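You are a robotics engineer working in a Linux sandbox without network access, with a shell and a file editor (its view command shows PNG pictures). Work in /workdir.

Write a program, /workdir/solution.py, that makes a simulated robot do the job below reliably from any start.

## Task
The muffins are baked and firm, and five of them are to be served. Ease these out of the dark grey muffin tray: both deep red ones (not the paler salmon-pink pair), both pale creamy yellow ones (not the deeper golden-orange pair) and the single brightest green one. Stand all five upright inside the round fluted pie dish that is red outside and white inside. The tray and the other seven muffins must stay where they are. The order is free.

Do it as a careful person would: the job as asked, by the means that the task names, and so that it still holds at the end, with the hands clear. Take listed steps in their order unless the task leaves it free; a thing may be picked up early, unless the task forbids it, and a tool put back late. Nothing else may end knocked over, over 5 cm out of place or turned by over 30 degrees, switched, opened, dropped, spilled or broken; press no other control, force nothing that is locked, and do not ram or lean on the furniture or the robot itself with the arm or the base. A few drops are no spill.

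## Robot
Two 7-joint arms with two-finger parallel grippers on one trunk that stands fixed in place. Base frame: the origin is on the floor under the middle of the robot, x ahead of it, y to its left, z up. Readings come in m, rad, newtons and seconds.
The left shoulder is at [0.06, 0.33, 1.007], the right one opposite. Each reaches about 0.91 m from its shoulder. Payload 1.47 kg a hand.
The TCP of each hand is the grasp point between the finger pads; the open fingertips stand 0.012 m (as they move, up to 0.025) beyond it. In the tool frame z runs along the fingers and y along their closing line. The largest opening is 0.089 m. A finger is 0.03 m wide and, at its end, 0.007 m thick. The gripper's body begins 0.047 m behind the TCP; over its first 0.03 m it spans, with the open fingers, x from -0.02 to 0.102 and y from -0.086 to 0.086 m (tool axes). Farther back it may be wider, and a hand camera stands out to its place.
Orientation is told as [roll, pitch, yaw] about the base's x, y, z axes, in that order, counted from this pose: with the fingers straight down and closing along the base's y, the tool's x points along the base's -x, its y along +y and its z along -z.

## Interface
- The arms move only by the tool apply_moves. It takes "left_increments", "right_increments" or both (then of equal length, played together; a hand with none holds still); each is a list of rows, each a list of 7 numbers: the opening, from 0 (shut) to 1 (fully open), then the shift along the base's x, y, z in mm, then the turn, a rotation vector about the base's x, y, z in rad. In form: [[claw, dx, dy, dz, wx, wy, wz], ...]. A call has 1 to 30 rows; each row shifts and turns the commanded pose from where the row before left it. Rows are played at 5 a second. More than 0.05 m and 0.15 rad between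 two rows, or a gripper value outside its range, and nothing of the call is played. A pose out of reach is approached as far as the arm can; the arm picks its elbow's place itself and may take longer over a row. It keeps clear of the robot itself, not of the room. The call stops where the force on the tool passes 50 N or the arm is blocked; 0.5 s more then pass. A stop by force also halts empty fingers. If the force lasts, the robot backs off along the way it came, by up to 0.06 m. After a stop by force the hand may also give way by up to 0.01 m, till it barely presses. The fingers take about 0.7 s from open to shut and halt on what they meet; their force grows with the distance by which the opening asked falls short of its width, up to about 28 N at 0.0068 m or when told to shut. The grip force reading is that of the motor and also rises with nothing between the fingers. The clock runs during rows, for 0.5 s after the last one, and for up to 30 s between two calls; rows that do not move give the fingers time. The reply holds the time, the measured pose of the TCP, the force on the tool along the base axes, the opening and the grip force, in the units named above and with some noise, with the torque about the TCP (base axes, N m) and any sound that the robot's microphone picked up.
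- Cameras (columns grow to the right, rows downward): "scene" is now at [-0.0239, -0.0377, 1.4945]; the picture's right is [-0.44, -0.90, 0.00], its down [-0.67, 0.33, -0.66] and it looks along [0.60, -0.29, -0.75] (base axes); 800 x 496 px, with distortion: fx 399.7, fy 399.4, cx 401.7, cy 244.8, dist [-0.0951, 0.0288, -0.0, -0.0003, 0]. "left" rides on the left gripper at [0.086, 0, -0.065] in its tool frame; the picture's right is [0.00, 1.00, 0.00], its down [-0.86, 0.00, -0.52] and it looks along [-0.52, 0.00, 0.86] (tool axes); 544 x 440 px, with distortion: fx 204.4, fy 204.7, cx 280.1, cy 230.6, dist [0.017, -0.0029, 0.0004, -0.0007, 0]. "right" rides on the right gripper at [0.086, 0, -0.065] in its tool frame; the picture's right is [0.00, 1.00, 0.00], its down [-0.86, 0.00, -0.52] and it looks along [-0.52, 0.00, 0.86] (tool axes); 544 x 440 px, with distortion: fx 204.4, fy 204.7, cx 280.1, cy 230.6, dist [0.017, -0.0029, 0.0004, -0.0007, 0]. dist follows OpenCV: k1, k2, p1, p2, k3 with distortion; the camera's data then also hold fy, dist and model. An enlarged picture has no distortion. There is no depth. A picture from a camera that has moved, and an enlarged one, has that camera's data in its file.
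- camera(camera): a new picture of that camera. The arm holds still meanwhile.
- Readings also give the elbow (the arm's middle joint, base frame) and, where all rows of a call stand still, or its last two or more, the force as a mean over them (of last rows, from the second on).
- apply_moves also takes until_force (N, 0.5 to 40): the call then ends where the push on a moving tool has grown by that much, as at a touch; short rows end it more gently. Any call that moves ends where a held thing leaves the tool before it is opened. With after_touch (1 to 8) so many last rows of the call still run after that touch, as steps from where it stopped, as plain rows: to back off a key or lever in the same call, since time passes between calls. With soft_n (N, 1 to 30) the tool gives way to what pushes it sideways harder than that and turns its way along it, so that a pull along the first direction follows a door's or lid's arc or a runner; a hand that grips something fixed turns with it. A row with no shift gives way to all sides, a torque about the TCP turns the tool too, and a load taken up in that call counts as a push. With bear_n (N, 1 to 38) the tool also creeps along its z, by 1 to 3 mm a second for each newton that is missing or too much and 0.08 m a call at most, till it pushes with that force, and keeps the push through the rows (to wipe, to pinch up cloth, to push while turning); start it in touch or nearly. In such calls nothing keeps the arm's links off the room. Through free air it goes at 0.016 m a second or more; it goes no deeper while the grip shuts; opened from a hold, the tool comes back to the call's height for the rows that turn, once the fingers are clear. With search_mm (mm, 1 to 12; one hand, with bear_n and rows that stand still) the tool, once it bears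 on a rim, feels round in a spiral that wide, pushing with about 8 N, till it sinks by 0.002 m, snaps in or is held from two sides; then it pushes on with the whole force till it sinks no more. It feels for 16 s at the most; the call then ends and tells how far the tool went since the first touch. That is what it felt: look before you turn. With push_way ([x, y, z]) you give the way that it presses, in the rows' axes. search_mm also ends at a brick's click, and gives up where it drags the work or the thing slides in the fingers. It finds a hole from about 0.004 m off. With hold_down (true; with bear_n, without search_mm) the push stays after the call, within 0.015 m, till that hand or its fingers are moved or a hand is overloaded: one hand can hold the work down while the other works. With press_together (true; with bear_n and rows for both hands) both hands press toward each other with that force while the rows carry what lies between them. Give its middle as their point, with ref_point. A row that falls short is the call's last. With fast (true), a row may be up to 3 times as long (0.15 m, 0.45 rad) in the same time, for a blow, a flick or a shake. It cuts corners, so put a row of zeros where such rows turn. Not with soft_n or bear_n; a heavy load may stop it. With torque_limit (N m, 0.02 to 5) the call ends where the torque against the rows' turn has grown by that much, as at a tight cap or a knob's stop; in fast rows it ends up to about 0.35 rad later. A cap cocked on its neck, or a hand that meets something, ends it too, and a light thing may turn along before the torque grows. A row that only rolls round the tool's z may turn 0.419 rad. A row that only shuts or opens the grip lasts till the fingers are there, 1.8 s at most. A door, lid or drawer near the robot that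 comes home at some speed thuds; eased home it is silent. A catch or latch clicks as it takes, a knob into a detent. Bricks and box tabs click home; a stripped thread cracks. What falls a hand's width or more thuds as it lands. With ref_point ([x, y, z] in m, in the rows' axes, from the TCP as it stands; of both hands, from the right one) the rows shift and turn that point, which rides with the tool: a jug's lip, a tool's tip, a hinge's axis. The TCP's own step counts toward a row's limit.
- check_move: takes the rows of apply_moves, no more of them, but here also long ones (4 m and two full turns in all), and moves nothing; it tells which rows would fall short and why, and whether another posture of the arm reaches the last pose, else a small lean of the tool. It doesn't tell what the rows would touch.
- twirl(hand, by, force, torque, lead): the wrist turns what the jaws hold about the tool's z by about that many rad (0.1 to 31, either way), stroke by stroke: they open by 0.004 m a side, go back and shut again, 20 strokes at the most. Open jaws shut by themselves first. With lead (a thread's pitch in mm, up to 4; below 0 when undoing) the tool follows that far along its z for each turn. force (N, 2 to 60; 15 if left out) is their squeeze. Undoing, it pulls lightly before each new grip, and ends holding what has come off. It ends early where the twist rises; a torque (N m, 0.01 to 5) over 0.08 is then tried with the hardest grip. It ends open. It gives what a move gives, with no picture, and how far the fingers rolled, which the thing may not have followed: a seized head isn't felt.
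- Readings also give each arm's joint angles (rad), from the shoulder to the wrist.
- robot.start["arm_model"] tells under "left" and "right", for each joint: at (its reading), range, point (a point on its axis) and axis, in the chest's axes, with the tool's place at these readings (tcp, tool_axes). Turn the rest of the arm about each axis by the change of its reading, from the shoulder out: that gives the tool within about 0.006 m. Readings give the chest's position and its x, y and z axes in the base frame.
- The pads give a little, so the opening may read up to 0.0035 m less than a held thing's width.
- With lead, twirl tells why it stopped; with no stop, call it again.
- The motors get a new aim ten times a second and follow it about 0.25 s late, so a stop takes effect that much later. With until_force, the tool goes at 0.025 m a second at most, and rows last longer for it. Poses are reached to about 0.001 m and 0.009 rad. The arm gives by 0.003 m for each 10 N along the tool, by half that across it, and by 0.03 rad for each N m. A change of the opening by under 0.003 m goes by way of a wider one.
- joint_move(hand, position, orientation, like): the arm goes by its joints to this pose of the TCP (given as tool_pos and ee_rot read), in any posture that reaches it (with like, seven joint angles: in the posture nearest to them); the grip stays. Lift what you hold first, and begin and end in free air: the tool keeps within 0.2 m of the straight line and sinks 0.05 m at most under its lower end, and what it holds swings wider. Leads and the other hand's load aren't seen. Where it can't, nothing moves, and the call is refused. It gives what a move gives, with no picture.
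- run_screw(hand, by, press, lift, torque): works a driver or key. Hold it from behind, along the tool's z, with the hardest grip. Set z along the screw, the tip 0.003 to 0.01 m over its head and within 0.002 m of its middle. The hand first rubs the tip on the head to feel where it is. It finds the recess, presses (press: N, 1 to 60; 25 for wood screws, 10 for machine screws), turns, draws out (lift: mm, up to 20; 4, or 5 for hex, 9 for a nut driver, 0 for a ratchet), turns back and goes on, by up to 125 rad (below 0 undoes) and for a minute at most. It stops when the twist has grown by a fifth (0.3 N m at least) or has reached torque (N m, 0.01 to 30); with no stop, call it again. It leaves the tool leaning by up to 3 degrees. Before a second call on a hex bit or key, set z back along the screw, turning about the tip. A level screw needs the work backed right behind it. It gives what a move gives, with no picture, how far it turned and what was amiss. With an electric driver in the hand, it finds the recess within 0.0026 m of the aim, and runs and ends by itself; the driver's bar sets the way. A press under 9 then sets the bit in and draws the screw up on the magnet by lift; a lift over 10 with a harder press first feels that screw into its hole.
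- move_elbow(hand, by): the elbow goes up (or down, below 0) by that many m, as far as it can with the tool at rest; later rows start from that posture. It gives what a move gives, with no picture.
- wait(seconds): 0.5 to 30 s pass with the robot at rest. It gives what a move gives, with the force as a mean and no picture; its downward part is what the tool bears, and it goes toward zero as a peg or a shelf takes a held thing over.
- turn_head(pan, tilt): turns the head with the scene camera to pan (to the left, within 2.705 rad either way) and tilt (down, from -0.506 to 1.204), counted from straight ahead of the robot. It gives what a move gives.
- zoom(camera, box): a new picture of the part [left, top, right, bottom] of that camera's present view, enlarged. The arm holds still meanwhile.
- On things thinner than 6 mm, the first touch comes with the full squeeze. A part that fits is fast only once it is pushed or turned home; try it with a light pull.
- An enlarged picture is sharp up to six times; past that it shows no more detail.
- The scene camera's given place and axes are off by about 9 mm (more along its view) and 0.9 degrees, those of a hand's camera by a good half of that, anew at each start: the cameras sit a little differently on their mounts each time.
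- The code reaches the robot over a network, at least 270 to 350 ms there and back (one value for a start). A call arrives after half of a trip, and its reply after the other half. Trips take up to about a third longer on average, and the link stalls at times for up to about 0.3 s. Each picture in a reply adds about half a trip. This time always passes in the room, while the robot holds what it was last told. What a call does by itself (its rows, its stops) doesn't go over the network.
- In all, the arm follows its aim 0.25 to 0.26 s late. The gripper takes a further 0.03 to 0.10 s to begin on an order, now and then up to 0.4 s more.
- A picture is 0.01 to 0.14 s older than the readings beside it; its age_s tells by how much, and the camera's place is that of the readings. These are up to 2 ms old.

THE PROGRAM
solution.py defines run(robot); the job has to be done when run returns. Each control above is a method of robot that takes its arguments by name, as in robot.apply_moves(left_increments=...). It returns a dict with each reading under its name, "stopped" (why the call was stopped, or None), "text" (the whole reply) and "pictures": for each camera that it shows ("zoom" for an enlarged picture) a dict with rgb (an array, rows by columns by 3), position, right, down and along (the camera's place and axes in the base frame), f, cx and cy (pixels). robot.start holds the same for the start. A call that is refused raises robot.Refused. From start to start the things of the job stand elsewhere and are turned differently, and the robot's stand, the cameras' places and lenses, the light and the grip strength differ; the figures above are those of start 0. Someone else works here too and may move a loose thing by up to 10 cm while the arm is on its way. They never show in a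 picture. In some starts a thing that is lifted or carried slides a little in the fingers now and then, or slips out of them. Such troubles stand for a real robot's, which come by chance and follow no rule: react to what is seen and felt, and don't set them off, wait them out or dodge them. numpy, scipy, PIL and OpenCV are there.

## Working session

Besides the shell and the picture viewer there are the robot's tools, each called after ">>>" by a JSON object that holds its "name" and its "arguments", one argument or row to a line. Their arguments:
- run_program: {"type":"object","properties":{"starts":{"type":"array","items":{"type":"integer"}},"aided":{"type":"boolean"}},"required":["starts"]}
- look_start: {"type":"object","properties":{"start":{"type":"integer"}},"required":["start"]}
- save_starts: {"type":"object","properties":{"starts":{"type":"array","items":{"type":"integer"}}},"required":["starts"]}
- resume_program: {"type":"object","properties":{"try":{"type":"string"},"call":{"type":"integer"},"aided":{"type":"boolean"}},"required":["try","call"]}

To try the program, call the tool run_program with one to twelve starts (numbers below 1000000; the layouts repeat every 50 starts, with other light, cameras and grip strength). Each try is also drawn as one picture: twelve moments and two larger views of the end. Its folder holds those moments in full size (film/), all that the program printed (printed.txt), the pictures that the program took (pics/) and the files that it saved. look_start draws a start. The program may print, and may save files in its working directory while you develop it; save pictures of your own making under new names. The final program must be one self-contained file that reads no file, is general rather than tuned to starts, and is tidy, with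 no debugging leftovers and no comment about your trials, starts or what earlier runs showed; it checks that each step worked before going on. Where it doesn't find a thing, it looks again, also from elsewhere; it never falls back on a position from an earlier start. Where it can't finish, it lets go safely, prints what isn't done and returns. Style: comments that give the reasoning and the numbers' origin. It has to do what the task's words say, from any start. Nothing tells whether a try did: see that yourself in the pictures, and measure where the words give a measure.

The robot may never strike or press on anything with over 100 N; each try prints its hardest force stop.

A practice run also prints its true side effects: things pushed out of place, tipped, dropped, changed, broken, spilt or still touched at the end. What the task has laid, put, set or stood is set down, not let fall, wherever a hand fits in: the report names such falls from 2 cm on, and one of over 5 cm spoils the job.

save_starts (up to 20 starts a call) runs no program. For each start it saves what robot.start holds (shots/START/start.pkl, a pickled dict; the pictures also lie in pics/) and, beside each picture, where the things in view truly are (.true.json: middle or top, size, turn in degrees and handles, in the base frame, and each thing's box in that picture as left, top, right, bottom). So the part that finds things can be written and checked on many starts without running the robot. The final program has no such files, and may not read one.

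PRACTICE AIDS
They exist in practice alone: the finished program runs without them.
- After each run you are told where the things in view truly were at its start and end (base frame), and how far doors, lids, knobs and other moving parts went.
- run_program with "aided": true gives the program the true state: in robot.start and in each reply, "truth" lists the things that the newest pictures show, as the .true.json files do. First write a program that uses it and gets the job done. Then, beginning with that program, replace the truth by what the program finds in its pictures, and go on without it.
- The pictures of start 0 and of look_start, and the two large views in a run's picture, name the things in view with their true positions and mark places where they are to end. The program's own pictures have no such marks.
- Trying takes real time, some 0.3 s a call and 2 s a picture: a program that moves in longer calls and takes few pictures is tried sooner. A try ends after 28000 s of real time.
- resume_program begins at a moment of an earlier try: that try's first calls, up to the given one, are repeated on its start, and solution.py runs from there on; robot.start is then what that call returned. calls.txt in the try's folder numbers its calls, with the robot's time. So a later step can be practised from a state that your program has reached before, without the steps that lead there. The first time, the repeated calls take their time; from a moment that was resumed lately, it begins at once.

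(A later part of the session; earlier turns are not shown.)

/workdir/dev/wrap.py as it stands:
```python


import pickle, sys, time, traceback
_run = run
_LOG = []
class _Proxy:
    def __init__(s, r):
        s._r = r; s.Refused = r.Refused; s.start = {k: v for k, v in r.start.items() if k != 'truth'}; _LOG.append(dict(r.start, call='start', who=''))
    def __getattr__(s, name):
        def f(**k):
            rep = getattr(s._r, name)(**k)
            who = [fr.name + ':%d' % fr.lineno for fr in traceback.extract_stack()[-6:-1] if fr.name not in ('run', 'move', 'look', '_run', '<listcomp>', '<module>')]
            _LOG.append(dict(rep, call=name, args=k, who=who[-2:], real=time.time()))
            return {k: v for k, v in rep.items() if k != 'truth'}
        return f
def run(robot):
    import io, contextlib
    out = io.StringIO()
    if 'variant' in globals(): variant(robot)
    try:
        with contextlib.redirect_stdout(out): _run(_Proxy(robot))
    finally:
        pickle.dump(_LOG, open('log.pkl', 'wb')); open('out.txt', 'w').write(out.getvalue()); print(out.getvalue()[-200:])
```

```bash
cd /workdir && ls . dev runs | head -150 && wc -l dev/p1.py dev/p2.py dev/p3.py dev/wrap.py && cat dev/p2.py dev/p3.py
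```

```text
.:
dev
pics
runs
shots
solution.py
start0

dev:
an.py
cal.pkl
e1.py
e2.py
e3.py
e4.py
e5.py
e6.py
e7.py
e8.py
lib.py
m.png
mont.py
p1.py
p2.py
p3.py
summ.py
summ2.py
t1.py
t2.py
t3.py
t4.py
t5.py
t6.py
t7.py
t8.py
v0.py
v1.py
v2.py
var.py
wrap.py

runs:
003_start0
004_start7
005_start7
006_start7
007_start7
008_start12
008_start7
009_start12
009_start7
010_start1
010_start10
010_start14
010_start16
010_start3
010_start6
010_start8
010_start9
011_start0
011_start12
011_start18
011_start2
011_start21
011_start27
011_start33
011_start5
011_start7
011_start8
012_start0
012_start1
012_start10
012_start12
012_start16
012_start27
012_start3
012_start36
012_start4
012_start7
013_start11
013_start13
013_start14
013_start15
013_start17
013_start18
013_start19
013_start2
013_start5
013_start6
013_start8
013_start9
  305 dev/p1.py
   81 dev/p2.py
  249 dev/p3.py
   23 dev/wrap.py
  658 total


Pose = namedtuple("Pose", "place z heading lean opening")


class GiveUp(Exception):
    """The job cannot be carried on."""


def tool_axes(heading, lean):
    return Rotation.from_euler("ZY", [heading, -lean], degrees=True).as_matrix() @ np.diag([1.0, -1.0, -1.0])


def corner(opening):
    return np.array([-0.015, 0.0, reach(opening)])


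def heading_at(place):
    offset = place - complex(0.06, -0.33)
    return np.degrees(np.angle(offset)) + np.interp(abs(offset), [0.45, 0.62], [50, 0])


class Arm:
    def __init__(self, robot):
        self.robot = robot
        self.mount = np.zeros(6)
        self._read(robot.start)
        self.pose = self.measured()._replace(opening=FULL_OPEN)

    def _read(self, reply):
        self.tcp = np.array(reply["right_tool_pos"], float)
        self.axes = Rotation.from_euler("xyz", reply["right_ee_rot"]).as_matrix() @ np.diag([-1.0, 1.0, -1.0])
        self.opening = reply["right_opening"]
        self.grip = reply["right_gripper_force"]
        self.load = np.linalg.norm(reply["right_wrist_force"])
        self.stopped = reply.get("stopped")
        self.aim = self.tcp, self.axes

    def measured(self):
        x, y, z = self.tcp + self.axes @ corner(self.opening)
        heading = (np.degrees(np.arctan2(self.axes[0, 1], -self.axes[1, 1])) + 135) % 360 - 135
        return Pose(complex(x, y), z, heading, np.degrees(np.arcsin(self.axes[2, 0])), self.opening)

    def move(self, *waypoints, pace=0.04, rest=0, pressing=False, **options):
        poses = [self.pose]
        for change in waypoints:
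            start = poses[-1]
            goal = start._replace(**{k: v for k, v in change.items() if k != "pace"})
            way = np.hypot(abs(goal.place - start.place), goal.z - start.z)
            turn = np.hypot(goal.heading - start.heading, goal.lean - start.lean)
            count = int(np.ceil(max(way / change.get("pace", pace), turn / 7.5, 1) - 1e-6))
            poses += [Pose(*(a + (b - a) * k / count for a, b in zip(start[:4], goal)), goal.opening)
                      for k in range(1, count + 1)]
        poses = poses[1:] + poses[-1:] * rest
        rows, (tcp, axes) = [], self.aim
        for pose in poses:
            new_axes = tool_axes(pose.heading, pose.lean)
            new_tcp = xyz(pose.place, pose.z) - new_axes @ corner(pose.opening)
            turn = Rotation.from_matrix(new_axes @ axes.T).as_rotvec()
            rows.append([float(v) for v in (min(pose.opening / FULL_OPEN, 1), *(new_tcp - tcp) * 1000, *turn)])
            tcp, axes = new_tcp, new_axes
        for first in range(0, len(rows), 30):
            self._read(self.robot.apply_moves(right_increments=rows[first:first + 30], **options))
            if self.stopped:
                break
        self.pose = poses[-1]
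        arrived = not self.stopped and np.linalg.norm(self.tcp - tcp) < 0.007
        if not arrived:
            self.pose = self.measured()._replace(opening=self.pose.opening)
        elif pressing:
            self.aim = tcp, axes
        return arrived

    def look(self):
        return View(self.robot.camera(camera="right")["pictures"]["right"], self.mount, self.opening)

    def look_at(self, place, z, heading, lean, distance):
        axes = tool_axes(heading, lean)
        x, y, z = xyz(place, z) + axes @ (corner(FULL_OPEN) - CAMERA_AT - distance * CAMERA_AXES[2])
        self.move(dict(place=complex(x, y), z=z, heading=heading, lean=lean, opening=FULL_OPEN))
        return self.look()


LEAN = 45
WIDE = 0.064
PINCH = 0.044
HOLD = 0.047
GRIP_HEIGHT = 0.011
HOVER = 0.043
CARRY = 0.038
RIM_HEIGHT = 0.026
RING = 0.063
ENTRY = [(0.001, 0.061), (0.004, 0.061), (0.006, 0.0575), (0.009, 0.0575),
         (0.011, 0.054), (0.013, 0.054), (0.015, 0.0505), (0.016, 0.0505)]


class Job:
    def __init__(self, robot):
        self.robot = robot
        self.arm = Arm(robot)
        self.served = []

    def scene_views(self):
        for pan, tilt in [(-0.6, 0.7), (-0.1, 0.8), (-1.1, 0.7), (0.5, 0.7), (-0.5, 0.4)]:
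            self.robot.turn_head(pan=pan, tilt=tilt)
            yield View(self.robot.camera(camera="scene")["pictures"]["scene"])

    def spot_tray(self):
        def views():
            pictures = self.robot.start["pictures"]
            yield View(pictures["right"], opening=self.arm.opening)
            yield View(pictures["scene"])
            yield from self.scene_views()
        level = self.robot.start["chest position"][2]
        for view in views():
            count, middle, step = fit_lattice(spots_on_dark(view, 0.55 - 0.2j, 0.65, level))
            if count >= 7:
                z = view.origin[2] - (view.origin[2] - level) * PITCH / abs(step)
                return view.shifted(middle, level, z), z
        raise GiveUp("the muffin tray was not found")

    def survey(self):
        middle, z = self.spot_tray()
        for attempt in range(4):
            facing = heading_at(middle)
            views = [self.arm.look_at(middle, z, heading, lean, distance) for heading, lean, distance in
                     [(170, 8, 0.27), ((170 + facing) / 2, 20, 0.25), (facing, 31, 0.29), (facing, LEAN, 0.19)]]
            count, found, step = fit_lattice(spots_on_dark(views[2], middle, 0.35, z))
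            if count < 7:
                continue
            middle, places = found, found + step * CELLS
            mount, places, level, error = calibrate(views, places, z)
            tints = np.nanmedian([[tint_at(view, p, level) for p in places] for view in views], 0)
            self.wanted = choose(tints)
            if error < 0.5 and self.wanted:
                self.arm.mount, self.cups, self.tints = mount, places, tints
                self.rim_z, self.top = level, level + 0.0015
                self.in_cup = set(range(12))
                return
        raise GiveUp("the twelve muffins could not be told apart")

    def track_tray(self, view):
        fits = [muffin_in_cup(view, s, self.rim_z) for s in spots_on_dark(view, self.cups.mean(), 0.3, self.rim_z)]
        seen = [(f[0], tint_at(view, f[0], self.rim_z)) for f in fits if f]
        pairs = np.array([(self.cups[k], place) for k in range(12) for place, colour in seen
                          if np.linalg.norm(colour - self.tints[k]) < 0.12]).reshape(-1, 2)
        best = np.zeros(len(pairs), bool)
        for a, b in combinations(pairs, 2):
            if abs(a[0] - b[0]) > 0.05 and abs(abs(a[0] - b[0]) - abs(a[1] - b[1])) < 0.004:
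                turn = np.exp(1j * np.angle((a[1] - b[1]) / (a[0] - b[0])))
                agree = np.abs((pairs[:, 0] - a[0]) * turn + a[1] - pairs[:, 1]) < 0.005
                best = max(best, agree, key=np.sum)
        unmoved = np.abs(pairs[:, 0] - pairs[:, 1]) < 0.008
        if unmoved.sum() >= max(2, best.sum()):
            best = unmoved
        elif best.sum() < 4:
            return False
        source, target = pairs[best].T
        turn = np.exp(1j * np.angle(similarity(source, target)[0]))
        self.cups = (self.cups - source.mean()) * turn + target.mean()
        return True

    def look_over_tray(self):
        for shift, distance in [(0, 0.29), (0.06, 0.34), (-0.06j, 0.34), (0.06j, 0.34)]:
            middle = self.cups.mean() + shift
            view = self.arm.look_at(middle, self.top, heading_at(middle), 31, distance)
            if self.track_tray(view):
                return view
        raise GiveUp("the tray is no longer to be seen")

    def spot_dish(self):
        for view in self.scene_views():
            centre = red_dish(view, self.cups.mean(), 0.8, self.top)
            if centre is not None:
                return centre
        raise GiveUp("the pie dish was not found")

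    def track_dish(self, view, half=0.15):
        for guess in dish_guesses(view, self.dish, half, self.dish_z):
            found = dish_rim(view, guess, self.dish_z)
            if found:
                return found

    def kind_of(self, colour):
        return min(self.wanted, key=lambda kind: np.linalg.norm(colour - self.tints[self.wanted[kind]].mean(0)))

    def look_in_dish(self):
        for attempt in range(5):
            view = self.arm.look_at(self.dish, self.dish_z, heading_at(self.dish), 35, 0.25)
            found = self.track_dish(view, 0.2)
            if not found:
                self.look_over_tray()
                self.dish = self.spot_dish()
                continue
            z = view.origin[2] - (view.origin[2] - self.dish_z) * DISH_R / found[1]
            centre = view.shifted(found[0], self.dish_z, z)
            moved = abs(centre - self.dish)
            self.dish, self.dish_z = centre, z
            if moved < 0.035:
                z = self.dish_z - DISH_DEPTH + RIM_HEIGHT
                self.served = [(self.kind_of(tint_at(view, f[0], z)), f[0], f) for f in muffins_on_white(view, centre, z)]
                return
        raise GiveUp("the pie dish could not be seen from above")

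    def junction(self, cup):
        step, middle = similarity(CELLS, self.cups)
        options = [CELLS[cup] + 0.5 * complex(i, j) for i in (-1, 1) for j in (-1, 1)]
        places = [middle + step * cell for cell in options if abs(cell.real) < 1.2 and abs(cell.imag) < 0.7]
        return min(places, key=lambda p: abs(p - middle) + 0.1 * abs(p - self.dish))

    def hover_over_cup(self, cup):
        for attempt in range(4):
            self.arm.move(dict(place=self.cups[cup], z=self.top + HOVER, heading=heading_at(self.cups[cup]), lean=LEAN, opening=WIDE))
            view = self.arm.look()
            if not self.track_tray(view):
                self.look_over_tray()
            elif abs(self.cups[cup] - self.arm.pose.place) < 0.012:
                found = muffin_in_cup(view, self.cups[cup], self.rim_z)
                if found and np.linalg.norm(tint_at(view, found[0], self.rim_z) - self.tints[cup]) < 0.15:
                    return found[0]
                return None
        raise GiveUp("the tray does not stay in sight")

    def ease_out(self, cup):
        arm, top = self.arm, self.top
        for attempt in range(5):
            place = self.hover_over_cup(cup)
            if place is None:
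                self.in_cup.discard(cup)
                return False
            arm.move(dict(place=place, z=top + 0.004), pace=0.015, rest=1)
            entry = [dict(z=top - depth, opening=opening) for depth, opening in ENTRY]
            squeeze = [{}, dict(z=top - 0.018, opening=PINCH), {}, {}]
            if arm.move(*entry, *squeeze, pressing=True, until_force=15):
                arm.move(dict(z=top, pace=0.0045), dict(z=top + 0.030, pace=0.01),
                         dict(place=self.junction(cup), pace=0.02), dict(z=top + 0.02, pace=0.005))
            else:
                arm.move(dict(z=top - 0.004, opening=0.054), dict(z=top + 0.004), pace=0.005)
            arm.move(dict(opening=WIDE))
            found = self.standing_under_hand(self.tints[cup], top)
            if found is not None:
                self.in_cup.discard(cup)
                return self.take(found, top)
            arm.move(dict(z=top + HOVER))
        return False

    def standing_under_hand(self, colour, base):
        view, z = self.arm.look(), base + RIM_HEIGHT
        found = outline(view, self.arm.pose.place, z, brightness, MUFFIN_R, (0.012, 0.005), 0.002, 0.0)
        print("   stand", found and np.round([abs(found[0] - self.arm.pose.place), *found[1:]], 4))
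        if found and found[2] > 0.4 and abs(found[1] - MUFFIN_R) < 0.004 and np.linalg.norm(tint_at(view, found[0], z) - colour) < 0.25:
            return found[0]

    def take(self, place, base):
        arm = self.arm
        arm.move(dict(place=place, z=base + GRIP_HEIGHT, pace=0.006), dict(opening=HOLD), rest=2)
        arm.move(dict(z=base + GRIP_HEIGHT + 0.008, pace=0.004), dict(z=self.top + CARRY, pace=0.015))
        return self.holding()

    def free_spot(self, heading):
        taken = np.array([place for _, place, _ in self.served], complex)
        best = None
        for turn in np.radians(np.arange(-36, 36, 2.0)):
            spots = self.dish + RING * np.exp(1j * (np.radians(heading) + turn)) * ring(5)[[0, 1, 4, 2, 3]]
            room = np.abs(spots[:, None] - taken).min(1, initial=0.074)
            free = room > 0.066
            score = (free.sum(), room[free].sum() - 0.002 * abs(turn))
            if free.any() and (best is None or score > best[0]):
                best = score, spots[free][0]
        if best:
            return best[1]
        spots = grid(self.dish, RING, 0.003).ravel()
        spots = spots[np.abs(spots - self.dish) < RING]
        return spots[np.abs(spots[:, None] - taken).min(1).argmax()]

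    def holding(self):
        if self.arm.grip < 0.9:
            self.arm.move(dict(opening=PINCH - 0.001), rest=2)
        return self.arm.grip >= 0.9

    def set_in_dish(self):
        arm = self.arm
        for attempt in range(4):
            heading = heading_at(self.dish)
            spot = self.free_spot(heading)
            arm.move(dict(place=spot, z=self.top + CARRY, heading=heading), pace=0.035)
            if not self.holding():
                print("   lost", arm.stopped)
                return
            found = self.track_dish(arm.look())
            if not found:
                continue
            shift = found[0] - self.dish
            self.dish += shift
            self.served = [(k, place + shift, f) for k, place, f in self.served]
            if abs(arm.pose.place - spot - shift) > 0.01:
                continue
            floor = self.dish_z - DISH_DEPTH
            arm.move(dict(place=spot + shift, z=floor + 0.06), dict(z=floor + 0.005), pace=0.005, until_force=2)
            print("   touch", round(arm.pose.z - floor, 4))
            arm.move(dict(opening=0.062), {}, {}, dict(z=floor + 0.04, pace=0.012), dict(z=self.top + HOVER))
            return

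    def missing(self):
        kinds = [kind for kind, _, _ in self.served]
        return {kind: len(cups) - kinds.count(kind) for kind, cups in self.wanted.items() if kinds.count(kind) < len(cups)}

    def work(self):
        self.survey()
        self.look_over_tray()
        self.dish, self.dish_z = self.spot_dish(), self.top - 0.012
        for _ in range(9):
            self.look_in_dish()
            print("dish", np.round(self.dish, 3), round(self.dish_z, 4), [(k[0], *np.round(f[1:3], 3).tolist()) for k, _, f in self.served])
            todo = [(cup, kind) for kind in self.missing() for cup in self.wanted[kind] if cup in self.in_cup]
            if not todo:
                return
            light_side = CELLS[sum(self.wanted.values(), [])].mean()
            cup, kind = min(todo, key=lambda item: (CELLS[item[0]] / light_side).real)
            if self.ease_out(cup):
                self.set_in_dish()


def run(robot):
    job = Job(robot)
    try:
        job.work()
        print("missing", job.missing())
    except GiveUp as reason:
        print("Not done:", reason)
```

```bash
cd /workdir && cat dev/p1.py dev/wrap.py dev/an.py dev/var.py
```

```text
from collections import namedtuple
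from itertools import combinations

import cv2
import numpy as np
from scipy.ndimage import gaussian_filter1d
from scipy.optimize import least_squares
from scipy.spatial.transform import Rotation

PITCH = 0.0835
MUFFIN_R = 0.031
DISH_R = 0.127
DISH_DEPTH = 0.038
FULL_OPEN = 0.0888
CAMERA_AT = np.array([0.086, 0.0, -0.065])
CAMERA_AXES = np.array([[0.0, 1.0, 0.0], [-0.8555, 0.0, -0.5178], [-0.5178, 0.0, 0.8555]])


def reach(opening):
    return np.interp(opening, [0.0, 0.0443, 0.0532, 0.0619, 0.071, 0.0801, 0.0888],
                     [0.0243, 0.0236, 0.0225, 0.0207, 0.0185, 0.0159, 0.0124])


def xyz(place, z):
    place = np.asarray(place)
    return np.stack([place.real, place.imag, np.broadcast_to(z, place.shape)], -1)


def ring(count):
    return np.exp(2j * np.pi * np.arange(count) / count)


class View:
    def __init__(self, picture, mount=np.zeros(6), opening=None):
        self.picture = picture
        self.lens = np.array([[picture["f"], 0, picture["cx"]],
                              [0, picture.get("fy", picture["f"]), picture["cy"]], [0, 0, 1.0]])
        self.dist = np.array(picture.get("dist", np.zeros(5)), float)
        self.rgb = np.asarray(picture["rgb"], np.float32) + 4.0
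        self.correct(mount)
        if opening is not None:
            self.rgb[self._gripper(opening, mount)] = np.nan

    def correct(self, mount):
        axes = np.array([self.picture[k] for k in ("right", "down", "along")], float)
        self.origin = np.array(self.picture["position"], float) + mount[:3] @ axes
        self.axes = Rotation.from_rotvec(mount[3:]).as_matrix() @ axes

    def _image_of(self, local):
        depth = np.maximum(local[..., 2], 1e-6)
        x, y = local[..., 0] / depth, local[..., 1] / depth
        r2 = np.minimum(x * x + y * y, 4.0)
        k1, k2, p1, p2, k3 = self.dist
        gain = 1 + r2 * (k1 + r2 * (k2 + r2 * k3))
        u = self.lens[0, 0] * (x * gain + 2 * p1 * x * y + p2 * (r2 + 2 * x * x)) + self.lens[0, 2]
        v = self.lens[1, 1] * (y * gain + p1 * (r2 + 2 * y * y) + 2 * p2 * x * y) + self.lens[1, 2]
        return np.where((r2 < 4.0)[..., None], np.stack([u, v], -1), -99.0)

    def _gripper(self, opening, mount):
        mask = np.zeros(self.rgb.shape[:2], np.uint8)
        turn = Rotation.from_rotvec(mount[3:]).as_matrix()
        inner, tip = opening / 2, reach(opening)
        finger = [(inner, tip), (inner + 0.007, tip), (inner, tip - 0.04), (inner + 0.016, tip - 0.035)]
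        link = [(inner + 0.003, tip - 0.04), (inner + 0.018, tip - 0.035), (inner + 0.04, tip - 0.068), (inner - 0.002, -0.047)]
        for side in (-1, 1):
            for part in (finger, link):
                corners = np.array([(x, side * y, z) for y, z in part for x in (-0.015, 0.015)])
                local = ((corners - CAMERA_AT) @ CAMERA_AXES.T - mount[:3]) @ turn.T
                image = (local / local[:, 2:]) @ self.lens[:2].T
                cv2.fillConvexPoly(mask, cv2.convexHull(image.astype(np.int32)), 1)
        mask[int(self.lens[1, 2] + 0.75 * self.lens[1, 1]):] = 1
        return cv2.dilate(mask, np.ones((7, 7), np.uint8)) > 0

    def pixels(self, place, z):
        return self._image_of((xyz(place, z) - self.origin) @ self.axes.T)

    def colours(self, place, z):
        uv = self.pixels(np.atleast_2d(place), z).astype(np.float32)
        return cv2.remap(self.rgb, uv, None, cv2.INTER_LINEAR, borderValue=(np.nan,) * 3).reshape(np.shape(place) + (3,))

    def shifted(self, place, z, new_z):
        foot = complex(*self.origin[:2])
        return foot + (place - foot) * (self.origin[2] - new_z) / (self.origin[2] - z)


def grid(middle, half, step):
    steps = np.arange(-half, half + step / 2, step)
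    return middle + steps[:, None] + 1j * steps[None, :]


def around(image, radius, step, count):
    """The image as read at `count` points on a circle round each of its pixels."""
    pad = int(radius / step) + 2
    padded = np.pad(image, pad, constant_values=np.nan)
    rows, cols = image.shape
    offsets = ring(count) * radius / step + pad * (1 + 1j)
    return np.stack([padded[i:i + rows, j:j + cols]
                     for i, j in zip(np.rint(offsets.real).astype(int), np.rint(offsets.imag).astype(int))])


def peaks(places, score, apart, least, most):
    score = np.nan_to_num(score, nan=-np.inf)
    found = []
    while len(found) < most and score.max() > least:
        found.append(places.flat[score.argmax()])
        score[np.abs(places - found[-1]) < apart] = -np.inf
    return np.array(found, complex)


def similarity(source, target):
    """Least-squares factor and offset with target = factor * source + offset."""
    spread = source - source.mean()
    factor = np.vdot(spread, target - target.mean()) / np.vdot(spread, spread).real
    return factor, target.mean() - factor * source.mean()


def warmth(rgb):
    return rgb[..., :2].max(-1) - rgb[..., 2]


def spots_on_dark(view, middle, half, z):
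    step = 0.003
    places = grid(middle, half, step)
    rgb = cv2.GaussianBlur(view.colours(places, z), (3, 3), 0)
    warm = np.maximum(warmth(rgb), 0)
    inside = around(warm, 0.015, step, 8)
    outside = np.nan_to_num(around(warm, 0.040, step, 16))
    score = (inside.min(0) - np.sort(outside, 0)[-3]) / np.nanmedian(view.rgb)
    score = cv2.GaussianBlur(np.nan_to_num(np.maximum(score, 0)), (0, 0), 1.5)
    return peaks(places, score, 0.045, 0.02, 24)


def fit_circle(points, centre, radius, slack):
    """Robust circle through edge points: centre, radius and which points lie on it."""
    def errors(c):
        return np.abs(points - complex(c[0], c[1])) - c[2]
    c = least_squares(errors, [centre.real, centre.imag, radius], loss="cauchy", f_scale=slack / 2, x_scale=slack).x
    return complex(c[0], c[1]), c[2], np.abs(errors(c)) < slack


def outline(view, centre, z, feature, radius, spans, slack, least, rays=48):
    for span in spans:
        radii = radius + np.linspace(-span, span, 41)
        profile = feature(view.colours(centre + ring(rays)[:, None] * radii, z))
        seen = np.isfinite(profile).all(1)
        if seen.sum() < rays / 4:
            return None
        fall = -gaussian_filter1d(profile[seen], 0.7 * slack / (radii[1] - radii[0]), axis=1, order=1, mode="nearest")
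        at = fall.argmax(1)
        good = (at > 0) & (at < len(radii) - 1) & (np.maximum(fall, 0).sum(1) > least)
        if good.sum() < rays / 4:
            return None
        points = centre + ring(rays)[seen][good] * radii[at[good]]
        centre, radius, on = fit_circle(points, centre, radius, slack)
    return centre, radius, on.sum() / rays, seen.mean()


CELLS = np.array([complex(i - 1.5, j - 1) for j in range(3) for i in range(4)])


def fit_lattice(spots):
    """Best 4 x 3 lattice through the spots: (spots on it, middle, step along the long side)."""
    best = (0, 0.0, None, None)
    for origin in spots:
        for step in spots - origin:
            if not 0.75 * PITCH < abs(step) < 1.3 * PITCH:
                continue
            start = origin
            for _ in range(2):
                cell = (spots - start) / step
                index = np.rint(cell)
                on = (np.abs(cell - index) < 0.2) & (np.abs(index) < 3.7)
                if on.sum() < 4:
                    break
                step, start = similarity(index[on], spots[on])
            else:
                middles = np.array([complex(i - 1.5, j - 1) for i in range(4) for j in range(3)])
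                misses = np.abs(cell[:, None, None] - middles[:, None] - CELLS).min(0)
                counts = (misses < 0.2).sum(1)
                k = counts.argmax()
                fit = (counts[k], -np.minimum(misses[k], 0.2).sum(), start + middles[k] * step, step)
                best = max(best, fit, key=lambda f: f[:2])
    return best[0], best[2], best[3]


def brightness(rgb):
    return np.log(rgb.max(-1))


def muffin_in_cup(view, guess, z):
    found = outline(view, guess, z, brightness, MUFFIN_R, (0.009, 0.004), 0.0012, 0.0)
    if found and found[2] > 0.6 and abs(found[1] - MUFFIN_R) < 0.004:
        return found


def calibrate(views, places, z):
    """Camera mount, muffin places, their height and the pixels left over, from several views."""
    def errors(q):
        misses = [q[:6] / ([0.005] * 3 + [0.009] * 3), (q[7:] - guess[7:]) / 0.05]
        for view, (which, pixels) in zip(views, sightings):
            view.correct(q[:6])
            misses.append((view.pixels((q[7::2] + 1j * q[8::2])[which], q[6]) - pixels).ravel() / 0.5)
        return np.concatenate(misses)

    q = guess = np.concatenate([np.zeros(6), [z], np.column_stack([places.real, places.imag]).ravel()])
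    for rough in (True, False):
        sightings = []
        for view in views:
            starts = places
            if rough:
                spots = np.append(spots_on_dark(view, places.mean(), 0.25, z), np.inf)
                nearest = spots[np.abs(spots[:, None] - places).argmin(0)]
                starts = np.where(np.abs(nearest - places) < 0.03, nearest, places)
            fits = [muffin_in_cup(view, start, z) for start in starts]
            which = [k for k, fit in enumerate(fits) if fit]
            if len(which) < 5:
                return q[:6], places, z, np.inf
            sightings.append((which, view.pixels(np.array([fits[k][0] for k in which]), z)))
        q = least_squares(errors, q, loss="soft_l1", f_scale=2.0, x_scale=0.001).x
        left = errors(q)[30:] * 0.5
        places, z = q[7::2] + 1j * q[8::2], q[6]
    return q[:6], places, z, np.sqrt(np.mean(left ** 2))


def tint(rgb):
    return np.log(rgb[..., 1:] / rgb[..., :1])


def whiteness(rgb):
    return np.log(rgb.min(-1))


def dish_guesses(view, middle, half, z):
    step = 0.005
    places = grid(middle, half + DISH_R, step)
    rgb = cv2.GaussianBlur(view.colours(places, z), (3, 3), 0)
    white = whiteness(rgb)
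    inside = np.where(np.log(rgb.max(-1)) - white > 0.45, -np.inf, white)
    edge = np.clip(around(inside, DISH_R - 0.009, step, 40) - around(white, DISH_R + 0.011, step, 40), -0.15, 0.4) / 0.4
    score = np.nansum(edge, 0) / np.maximum(np.isfinite(edge).sum(0), 16)
    score = cv2.GaussianBlur(score, (3, 3), 0)
    return peaks(places, score, 0.06, 0.4, 4)


def dish_rim(view, guess, z):
    found = outline(view, guess, z, whiteness, DISH_R, (0.018, 0.009), 0.004, 0.0, rays=96)
    if found and found[2] > max(0.3, 0.7 * found[3]) and abs(found[1] - DISH_R) < 0.012:
        return found


def red_outside(view, centre, z):
    toward = complex(*view.origin[:2]) - centre
    rays = toward / abs(toward) * np.exp(1j * np.linspace(-0.9, 0.9, 15))
    wall = view.colours(centre + rays[:, None] * (DISH_R + np.linspace(0, 0.02, 11)), z)
    return (tint(wall)[..., 0] < -0.6).any(1).mean()


def red_dish(view, middle, half, z):
    for level in (z, z - 0.025, z + 0.025):
        for guess in dish_guesses(view, middle, half, level):
            found = dish_rim(view, guess, level)
            if found:
                true_z = view.origin[2] - (view.origin[2] - level) * DISH_R / found[1]
                centre = view.shifted(found[0], level, true_z)
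                if red_outside(view, centre, true_z) > 0.5:
                    return centre


DISC = np.outer(ring(16), [0.006, 0.011, 0.015, 0.019]).ravel()


def tint_at(view, place, z):
    tints = tint(view.colours(place + DISC, z + 0.006))
    seen = np.isfinite(tints).all(1)
    return np.median(tints[seen], 0) if seen.mean() > 0.4 else np.full(2, np.nan)


def choose(tints):
    order = np.argsort(tints[:, 0])
    warm = order[4:8][np.argsort(tints[order[4:8], 1])]
    gaps = [*np.diff(tints[order, 0])[[1, 3, 7, 10]], tints[warm[2], 1] - tints[warm[1], 1]]
    if np.isfinite(tints).all() and min(gaps) > 0.03:
        return {"red": list(order[:2]), "yellow": list(warm[2:]), "green": [order[-1]]}


def saturation(rgb):
    return np.log(rgb.max(-1) / rgb.min(-1))


def muffins_on_white(view, centre, z):
    step = 0.002
    places = grid(centre, DISH_R, step)
    strong = saturation(cv2.GaussianBlur(view.colours(places, z), (5, 5), 0))
    within = (np.abs(places - centre) < DISH_R - 0.01) & np.isfinite(strong)
    if within.sum() < 500:
        return []
    white = np.percentile(strong[within], 25)
    coloured = (within & (strong > white + 0.14)).astype(np.uint8)
    coloured = cv2.morphologyEx(coloured, cv2.MORPH_CLOSE, np.ones((3, 3), np.uint8))
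    depth = cv2.GaussianBlur(cv2.distanceTransform(coloured, cv2.DIST_L2, 5) * step, (5, 5), 0)
    found = []
    for guess in peaks(places, depth, 0.04, 0.012, 7):
        fit = outline(view, guess, z, saturation, MUFFIN_R, (0.012, 0.006), 0.002, 0.0)
        found.append(fit if fit and abs(fit[0] - guess) < 0.015 else (guess, 0.0, 0.0, 0.0))
    return found


import pickle, sys, time, traceback
_run = run
_LOG = []
class _Proxy:
    def __init__(s, r):
        s._r = r; s.Refused = r.Refused; s.start = {k: v for k, v in r.start.items() if k != 'truth'}; _LOG.append(dict(r.start, call='start', who=''))
    def __getattr__(s, name):
        def f(**k):
            rep = getattr(s._r, name)(**k)
            who = [fr.name + ':%d' % fr.lineno for fr in traceback.extract_stack()[-6:-1] if fr.name not in ('run', 'move', 'look', '_run', '<listcomp>', '<module>')]
            _LOG.append(dict(rep, call=name, args=k, who=who[-2:], real=time.time()))
            return {k: v for k, v in rep.items() if k != 'truth'}
        return f
def run(robot):
    import io, contextlib
    out = io.StringIO()
    if 'variant' in globals(): variant(robot)
    try:
        with contextlib.redirect_stdout(out): _run(_Proxy(robot))
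    finally:
        pickle.dump(_LOG, open('log.pkl', 'wb')); open('out.txt', 'w').write(out.getvalue()); print(out.getvalue()[-200:])
import sys,pickle,numpy as np,glob
sys.path.insert(0,'/workdir/dev')
from lib import rpy2R,corner
def load(d): return pickle.load(open(d+'/log.pkl','rb'))
def walk(L):
    last=L[0]
    for i,d in enumerate(L):
        if 'right_tool_pos' in d: last=d
        c=np.array(last['right_tool_pos'])+rpy2R(last['right_ee_rot'])@corner(last['right_opening'])
        M=[t for t in d.get('truth',[]) if t['name'].endswith('muffin')]
        m=min(M,key=lambda t:np.linalg.norm(np.array(t['centre'])-c)) if M else None
        tin=[t for t in d.get('truth',[]) if t['name']=='muffin tin']
        yield i,d,last,c,m,(tin[0] if tin else None)
def detail(dr,a,b):
    for i,d,l,c,m,tin in walk(load(dr)):
        if a<=i<=b:
            print(i,d['call'][:6],(d['who'] or [''])[-1].split(':')[0][:12],'t%.0f'%l['clock'],'c',np.round(c,3),'o%.0f g%.1f Fz%.1f'%(l['right_opening']*1000,l['right_gripper_force'],l['right_wrist_force'][2]),
              m and (m['name'][:3],np.round((np.array(m['centre'])-c)*1000).astype(int).tolist(),m.get('tilt','')),tin and tin['tilt'],(d.get('stopped') or '')[:28])
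if __name__=='__main__':
    if len(sys.argv)>2: detail(sys.argv[1],int(sys.argv[2]),int(sys.argv[3]))
    else:
      for dr in sorted(glob.glob('runs/%s_*'%sys.argv[1])):
        out=''
        for i,d,l,c,m,tin in walk(load(dr)):
            w=(d['who'] or [''])[-1].split(':')[0]
            if d['call']!='apply_moves' or m is None: continue
            dz=(c[2]-m['centre'][2])*1000; dx=np.linalg.norm(c[:2]-m['centre'][:2])*1000
            if w=='hover_over_cup': out+='\n  %d %s:'%(i,m['name'][:3])
            elif w in('ease_out','take','set_in_dish') and l['right_opening']<0.053: out+=' %s%.0f%s%s'%({'ease_out':'','take':'T','set_in_dish':'D'}[w],dz,'(dx%.0f)'%dx if dx>5 else '',{'':'','the force on the tool c':'*'}.get((d['stopped'] or '')[:23],'!'))+('/%d°'%tin['tilt'] if tin and tin['tilt']>1 else '')
        print(dr,out.replace('\n  ',' | '))

def variant(robot):
    global RESEAT
    RESEAT = int(round(robot.start['left_tool_pos'][2]*1e4)) % 2 == 0
    print('RESEAT', RESEAT)
```

```bash
cd /workdir && python dev/an.py 013 | cut -c1-900; for s in 2 14 17 18; do echo == $s; cat runs/013_start$s/out.txt | cut -c1-200 | head -50; done
```

```text
runs/013_start11  | 15 bri: -3/2° 3 T-7 T-7 D-7 D-7! | 30 yel: -2 4 T-7 T-7 D-6 D-7! | 45 red: -3 3 T-6 T-6 D-6 D-8! | 60 yel: -2 2 T-7 T-7 D-7 D-9! | 75 red: 1/2° 5 T-5 T-5 D-6 D-7!
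runs/013_start13  | 15 bri: -2/2° 3 T-7 T-8 D-7 D-8! | 30 yel: -2 2 T-8 T-7 D-7 D-9! | 45 red: -3 3 T-7 T-7 D-7 D-9! | 60 yel: -2 3 T-8 T-8 D-8 D-9! | 75 red: 0/3° 4 T-7 T-6 D-7 D-8!
runs/013_start14  | 15 bri: -1/3° 3 T-7 T-7 D-7 D-9! | 30 yel: -3 3 T-7 T-8 D-7 D-9! | 45 red: -2 3 T-5 T-4 D-4 D-6! | 60 yel: -2 4 T-7 T-7 D-7 D-8! | 75 red: -0/2° 11(dx11)! T-6 T-6/4° D-5 D-7
runs/013_start15  | 15 bri: -2/2° 3 T-8 T-7 D-7 D-8! | 30 yel: -2 4 T-8 T-7 D-7 D-9! | 45 red: -1 4 T-6 T-6 D-6 D-7! | 60 yel: -3 3 T-6 T-6 D-6 D-7! | 75 red: -1/2° 3 T-4 T-4 D-4 D-6!
runs/013_start17  | 15 bri: -2 4 T-6 T-5 D-5 D-6! | 30 yel: -2 3 T-5 T-4 D-4 D-5! | 45 red: -3 3 T-5 T-5 D-5 D-7! | 60 yel: -2 4 T-6 T-5 D-6 D-6! | 75 red: 0 15! | 83 red: -1/2° 41(dx26)! | 91 red: 2/2° 32(dx62) | 99 red: -1 13! | 107 red: -1 31(dx58) | 117 red: -1 12! | 125 red: -1 14! | 133 red: -1 18! | 141 red: -2/2° 18! | 149 red: -1 3 T-4 T-3 D-3 D-5!
runs/013_start18  | 15 bri: -1/3° 3 T-8 T-8 D-8 D-9! | 30 yel: -3 1 T-8 T-8 D-8 D-9! | 45 red: -3 3 T-9 T-8 D-8 D-10! | 60 yel: -3 2 T-9 T-8 D-8 D-10! | 75 red: 0/4° 18! | 83 red: -1/3° 18! | 91 red: -1/2° 13! | 99 red: -2/2° 22! | 107 red: -1/3° 12! | 117 red: -2/2° 12! | 125 red: 12(dx6)/7° 29(dx62) | 133 red: 11(dx6)/6° 29(dx62) | 141 red: -2/3° 13! | 149 red: -1/3° 29(dx60) | 159 red: -1/3° 27(dx61) | 167 red: -1/2° 13! | 175 red: -2/2° 2 T-6 T-7 D-6 D-9!
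runs/013_start19  | 15 bri: -3 3 T-8 T-7 D-6 D-9! | 30 yel: -2 3 T-9 T-8 D-9 D-10 | 45 red: -2 3 T-7 T-7 D-7 D-8! | 60 yel: -2 3 T-8 T-8 D-7 D-9! | 75 red: -1/2° 3 T-6 T-6 D-6 D-8!
runs/013_start2  | 15 bri: -2/2° 3 T-7 T-7 D-7 D-9! | 30 yel: -2 3 T-7 T-6 D-6 D-8! | 45 red: -2 3 T-6 T-6 D-6 D-7! | 60 yel: -1 4 T-8 T-8 D-7 D-8! | 75 red: 1/3° 18! | 83 red: -1/2° 15! | 91 red: -0/2° 13! | 99 red: -1/2° 12! | 107 red: 2/2° 30(dx58) | 117 red: -0/4° 29(dx61) | 125 red: -1/2° 16! | 133 red: -1/2° 30(dx60) | 141 red: -1/2° 13! | 149 red: -2/2° 28(dx60) | 159 red: 1/3° 29(dx61) | 167 red: 1/3° 30(dx59) | 175 red: -1/2° 30(dx60) | 183 red: -2 29(dx58) | 191 red: -0/2° 30(dx60) | 201 red:
runs/013_start5  | 15 bri: -2/3° 2 T-8 T-9 D-8 D-10! | 30 yel: -3 2 T-8 T-7 D-7 D-9! | 45 red: -3 3 T-8 T-7 D-7 D-9! | 60 yel: -3 2 T-9 T-8 D-8 D-9! | 75 red: -1/3° 3 T-8 T-7 D-7 D-10!
runs/013_start6  | 15 bri: -2/2° 3 T-7 T-8 D-7 D-9! | 30 yel: -2 3 T-8 T-8 D-9 D-10! | 45 red: -3 3 T-6 T-6 D-6 D-8! | 60 yel: -3 2 T-8 T-8 D-9 D-10! | 75 red: -1/2° 3 T-6 T-7 D-6 D-9!
runs/013_start8  | 15 bri: -2 3 T-8 T-9 D-8 D-10! | 30 yel: -2 4 T-7 T-7 D-7 D-8! | 45 red: -3 2 T-7 T-7 D-7 D-8! | 60 yel: -2 2 T-9 T-8 D-8 D-10! | 75 red: -0/3° 3 T-6 T-6 D-6 D-8!
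runs/013_start9  | 15 bri: -2/3° 2 T-8 T-8 D-8 D-9! | 30 yel: -3 2 T-8 T-9 D-8 D-10! | 45 red: -2 2 T-7 T-7 D-7 D-9! | 60 yel: -3 2 T-7 T-7 D-8 D-8! | 75 red: -1/3° 4 T-7 T-6 D-7 D-9!
== 2
dish (0.463-0.585j) 0.986 []
   stand [1.000e-04 2.970e-02 6.875e-01 6.875e-01]
   touch 0.0085
dish (0.463-0.585j) 0.9863 [('g', 0.031, 0.812)]
   stand [6.000e-04 3.020e-02 7.083e-01 7.083e-01]
   touch 0.0085
dish (0.463-0.585j) 0.9859 [('y', 0.031, 0.875), ('g', 0.031, 0.854)]
   stand [5.000e-04 3.040e-02 7.083e-01 7.083e-01]
   touch 0.0096
dish (0.463-0.585j) 0.9864 [('r', 0.031, 0.917), ('y', 0.031, 0.854), ('g', 0.031, 0.896)]
   stand [0.001  0.0309 0.6875 0.6875]
   touch 0.0083
dish (0.463-0.585j) 0.986 [('r', 0.031, 0.875), ('y', 0.031, 0.854), ('y', 0.031, 0.896), ('g', 0.031, 0.896)]
   stand [0.0017 0.025  0.7708 0.7708]
   stand [0.0013 0.0246 0.75   0.75  ]
   stand [0.0026 0.0243 0.75   0.75  ]
   stand [0.0014 0.0242 0.7292 0.7292]
   stand [0.002  0.0225 0.6458 0.8958]
dish (0.463-0.585j) 0.9863 [('r', 0.031, 0.833), ('y', 0.031, 0.875), ('y', 0.031, 0.875), ('g', 0.031, 0.875)]
   stand [0.0027 0.0224 0.5625 0.875 ]
   stand [2.000e-04 2.430e-02 7.708e-01 7.708e-01]
   stand [0.0034 0.0229 0.6458 0.9375]
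   stand [0.0019 0.0243 0.75   0.75  ]
   stand [0.0026 0.0225 0.6667 0.9167]
dish (0.463-0.585j) 0.9862 [('r', 0.031, 0.854), ('y', 0.031, 0.875), ('y', 0.031, 0.896), ('g', 0.031, 0.854)]
   stand [0.0022 0.0226 0.6042 1.    ]
   stand [0.0023 0.0223 0.6667 0.9167]
   stand [0.0023 0.0227 0.6458 0.9583]
   stand [0.0032 0.0225 0.5417 0.8542]
   stand [0.0033 0.0225 0.5833 0.9583]
dish (0.463-0.585j) 0.9863 [('r', 0.031, 0.896), ('y', 0.031, 0.875), ('y', 0.031, 0.854), ('g', 0.031, 0.917)]
dish (0.462-0.585j) 0.9861 [('y', 0.031, 0.875), ('r', 0.031, 0.875), ('y', 0.031, 0.875), ('g', 0.031, 0.854)]
missing {'red': 1}
== 14
dish (0.472-0.683j) 0.9894 []
   stand [0.0019 0.0304 0.5625 0.6042]
   touch 0.005
dish (0.473-0.683j) 0.9889 [('g', 0.031, 0.792)]
   stand [0.0015 0.0309 0.6667 0.6667]
   touch 0.0053
dish (0.472-0.683j) 0.989 [('y', 0.031, 0.854), ('g', 0.031, 0.771)]
   stand [0.0021 0.0308 0.625  0.6875]
   touch 0.0076
dish (0.473-0.683j) 0.9892 [('r', 0.031, 0.812), ('y', 0.031, 0.812), ('g', 0.031, 0.792)]
   stand [0.0022 0.031  0.7083 0.7083]
   touch 0.006
dish (0.473-0.683j) 0.9891 [('r', 0.031, 0.833), ('y', 0.031, 0.812), ('y', 0.031, 0.771), ('g', 0.031, 0.792)]
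   stand [0.0092 0.0313 0.7083 0.7708]
   touch 0.005
dish (0.473-0.683j) 0.9891 [('r', 0.03, 0.938), ('y', 0.031, 0.792), ('r', 0.031, 0.792), ('y', 0.031, 0.771), ('g', 0.031, 0.812)]
missing {}
== 17
dish (0.473-0.659j) 0.9879 []
   stand [0.0028 0.03   0.6875 0.7083]
   touch 0.0095
dish (0.473-0.659j) 0.9875 [('g', 0.031, 0.792)]
   stand [0.0026 0.0305 0.6667 0.6667]
   touch 0.0103
dish (0.473-0.659j) 0.988 [('y', 0.031, 0.917), ('g', 0.031, 0.792)]
   stand [0.0007 0.0306 0.6458 0.6667]
   touch 0.0081
dish (0.472-0.659j) 0.9881 [('r', 0.031, 0.917), ('y', 0.031, 0.896), ('g', 0.031, 0.812)]
   stand [0.0008 0.0308 0.6667 0.6875]
   touch 0.0088
dish (0.473-0.659j) 0.9878 [('r', 0.031, 0.917), ('y', 0.031, 0.833), ('y', 0.031, 0.75), ('g', 0.031, 0.812)]
   stand [0.004  0.0247 0.75   0.75  ]
   stand [0.0055 0.029  0.2917 0.7708]
   stand [0.0024 0.0221 0.6875 1.    ]
   stand [0.003  0.0243 0.7083 0.7083]
   stand [0.0011 0.0224 0.625  1.    ]
dish (0.473-0.659j) 0.9878 [('r', 0.031, 0.896), ('y', 0.031, 0.896), ('y', 0.031, 0.75), ('g', 0.031, 0.812)]
   stand [0.003  0.0242 0.7292 0.7292]
   stand [0.0029 0.0242 0.7083 0.7083]
   stand [0.0016 0.0244 0.75   0.75  ]
   stand [0.0013 0.0245 0.7708 0.7708]
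   stand [0.0023 0.0305 0.6875 0.6875]
   touch 0.0088
dish (0.473-0.659j) 0.9881 [('r', 0.031, 0.917), ('y', 0.031, 0.812), ('y', 0.031, 0.833), ('r', 0.031, 0.792), ('g', 0.031, 0.812)]
missing {}
== 18
dish (0.477-0.788j) 0.9857 []
   stand [6.000e-04 2.990e-02 6.875e-01 7.083e-01]
   touch 0.0079
dish (0.477-0.788j) 0.9855 [('g', 0.031, 0.854)]
   stand [0.0015 0.0304 0.625  0.6667]
   touch 0.0084
dish (0.477-0.788j) 0.9856 [('y', 0.031, 0.833), ('g', 0.031, 0.875)]
   stand [5.000e-04 3.050e-02 6.667e-01 6.667e-01]
   touch 0.0078
dish (0.476-0.788j) 0.9857 [('r', 0.03, 0.917), ('y', 0.031, 0.792), ('g', 0.031, 0.854)]
   stand [0.0014 0.0307 0.6042 0.6042]
   touch 0.0076
dish (0.477-0.788j) 0.9854 [('r', 0.03, 0.917), ('y', 0.031, 0.792), ('y', 0.031, 0.771), ('g', 0.031, 0.812)]
   stand [0.004  0.0243 0.7917 0.7917]
   stand [0.0037 0.0244 0.8333 0.8333]
   stand [0.0045 0.024  0.7292 0.7292]
   stand [0.0026 0.0245 0.7292 0.8125]
   stand [0.0041 0.024  0.6458 0.75  ]
dish (0.477-0.788j) 0.9858 [('r', 0.03, 0.917), ('y', 0.031, 0.792), ('y', 0.031, 0.75), ('g', 0.031, 0.875)]
   stand [0.0029 0.0239 0.6458 0.6458]
   stand [0.0041 0.0222 0.6042 0.9583]
   stand [0.0032 0.0222 0.6667 1.    ]
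   stand [0.0019 0.0242 0.7708 0.7708]
   stand [0.0026 0.0226 0.6042 0.9792]
dish (0.476-0.788j) 0.9858 [('r', 0.03, 0.917), ('y', 0.031, 0.812), ('y', 0.031, 0.75), ('g', 0.031, 0.854)]
   stand [0.0035 0.023  0.5417 1.    ]
   stand [0.0018 0.0245 0.7292 0.7292]
   stand [0.0015 0.0303 0.5208 0.5208]
   touch 0.008
dish (0.477-0.788j) 0.986 [('r', 0.031, 0.917), ('y', 0.031, 0.792), ('y', 0.031, 0.792), ('r', 0.031, 0.812), ('g', 0.031, 0.875)]
missing {}
```

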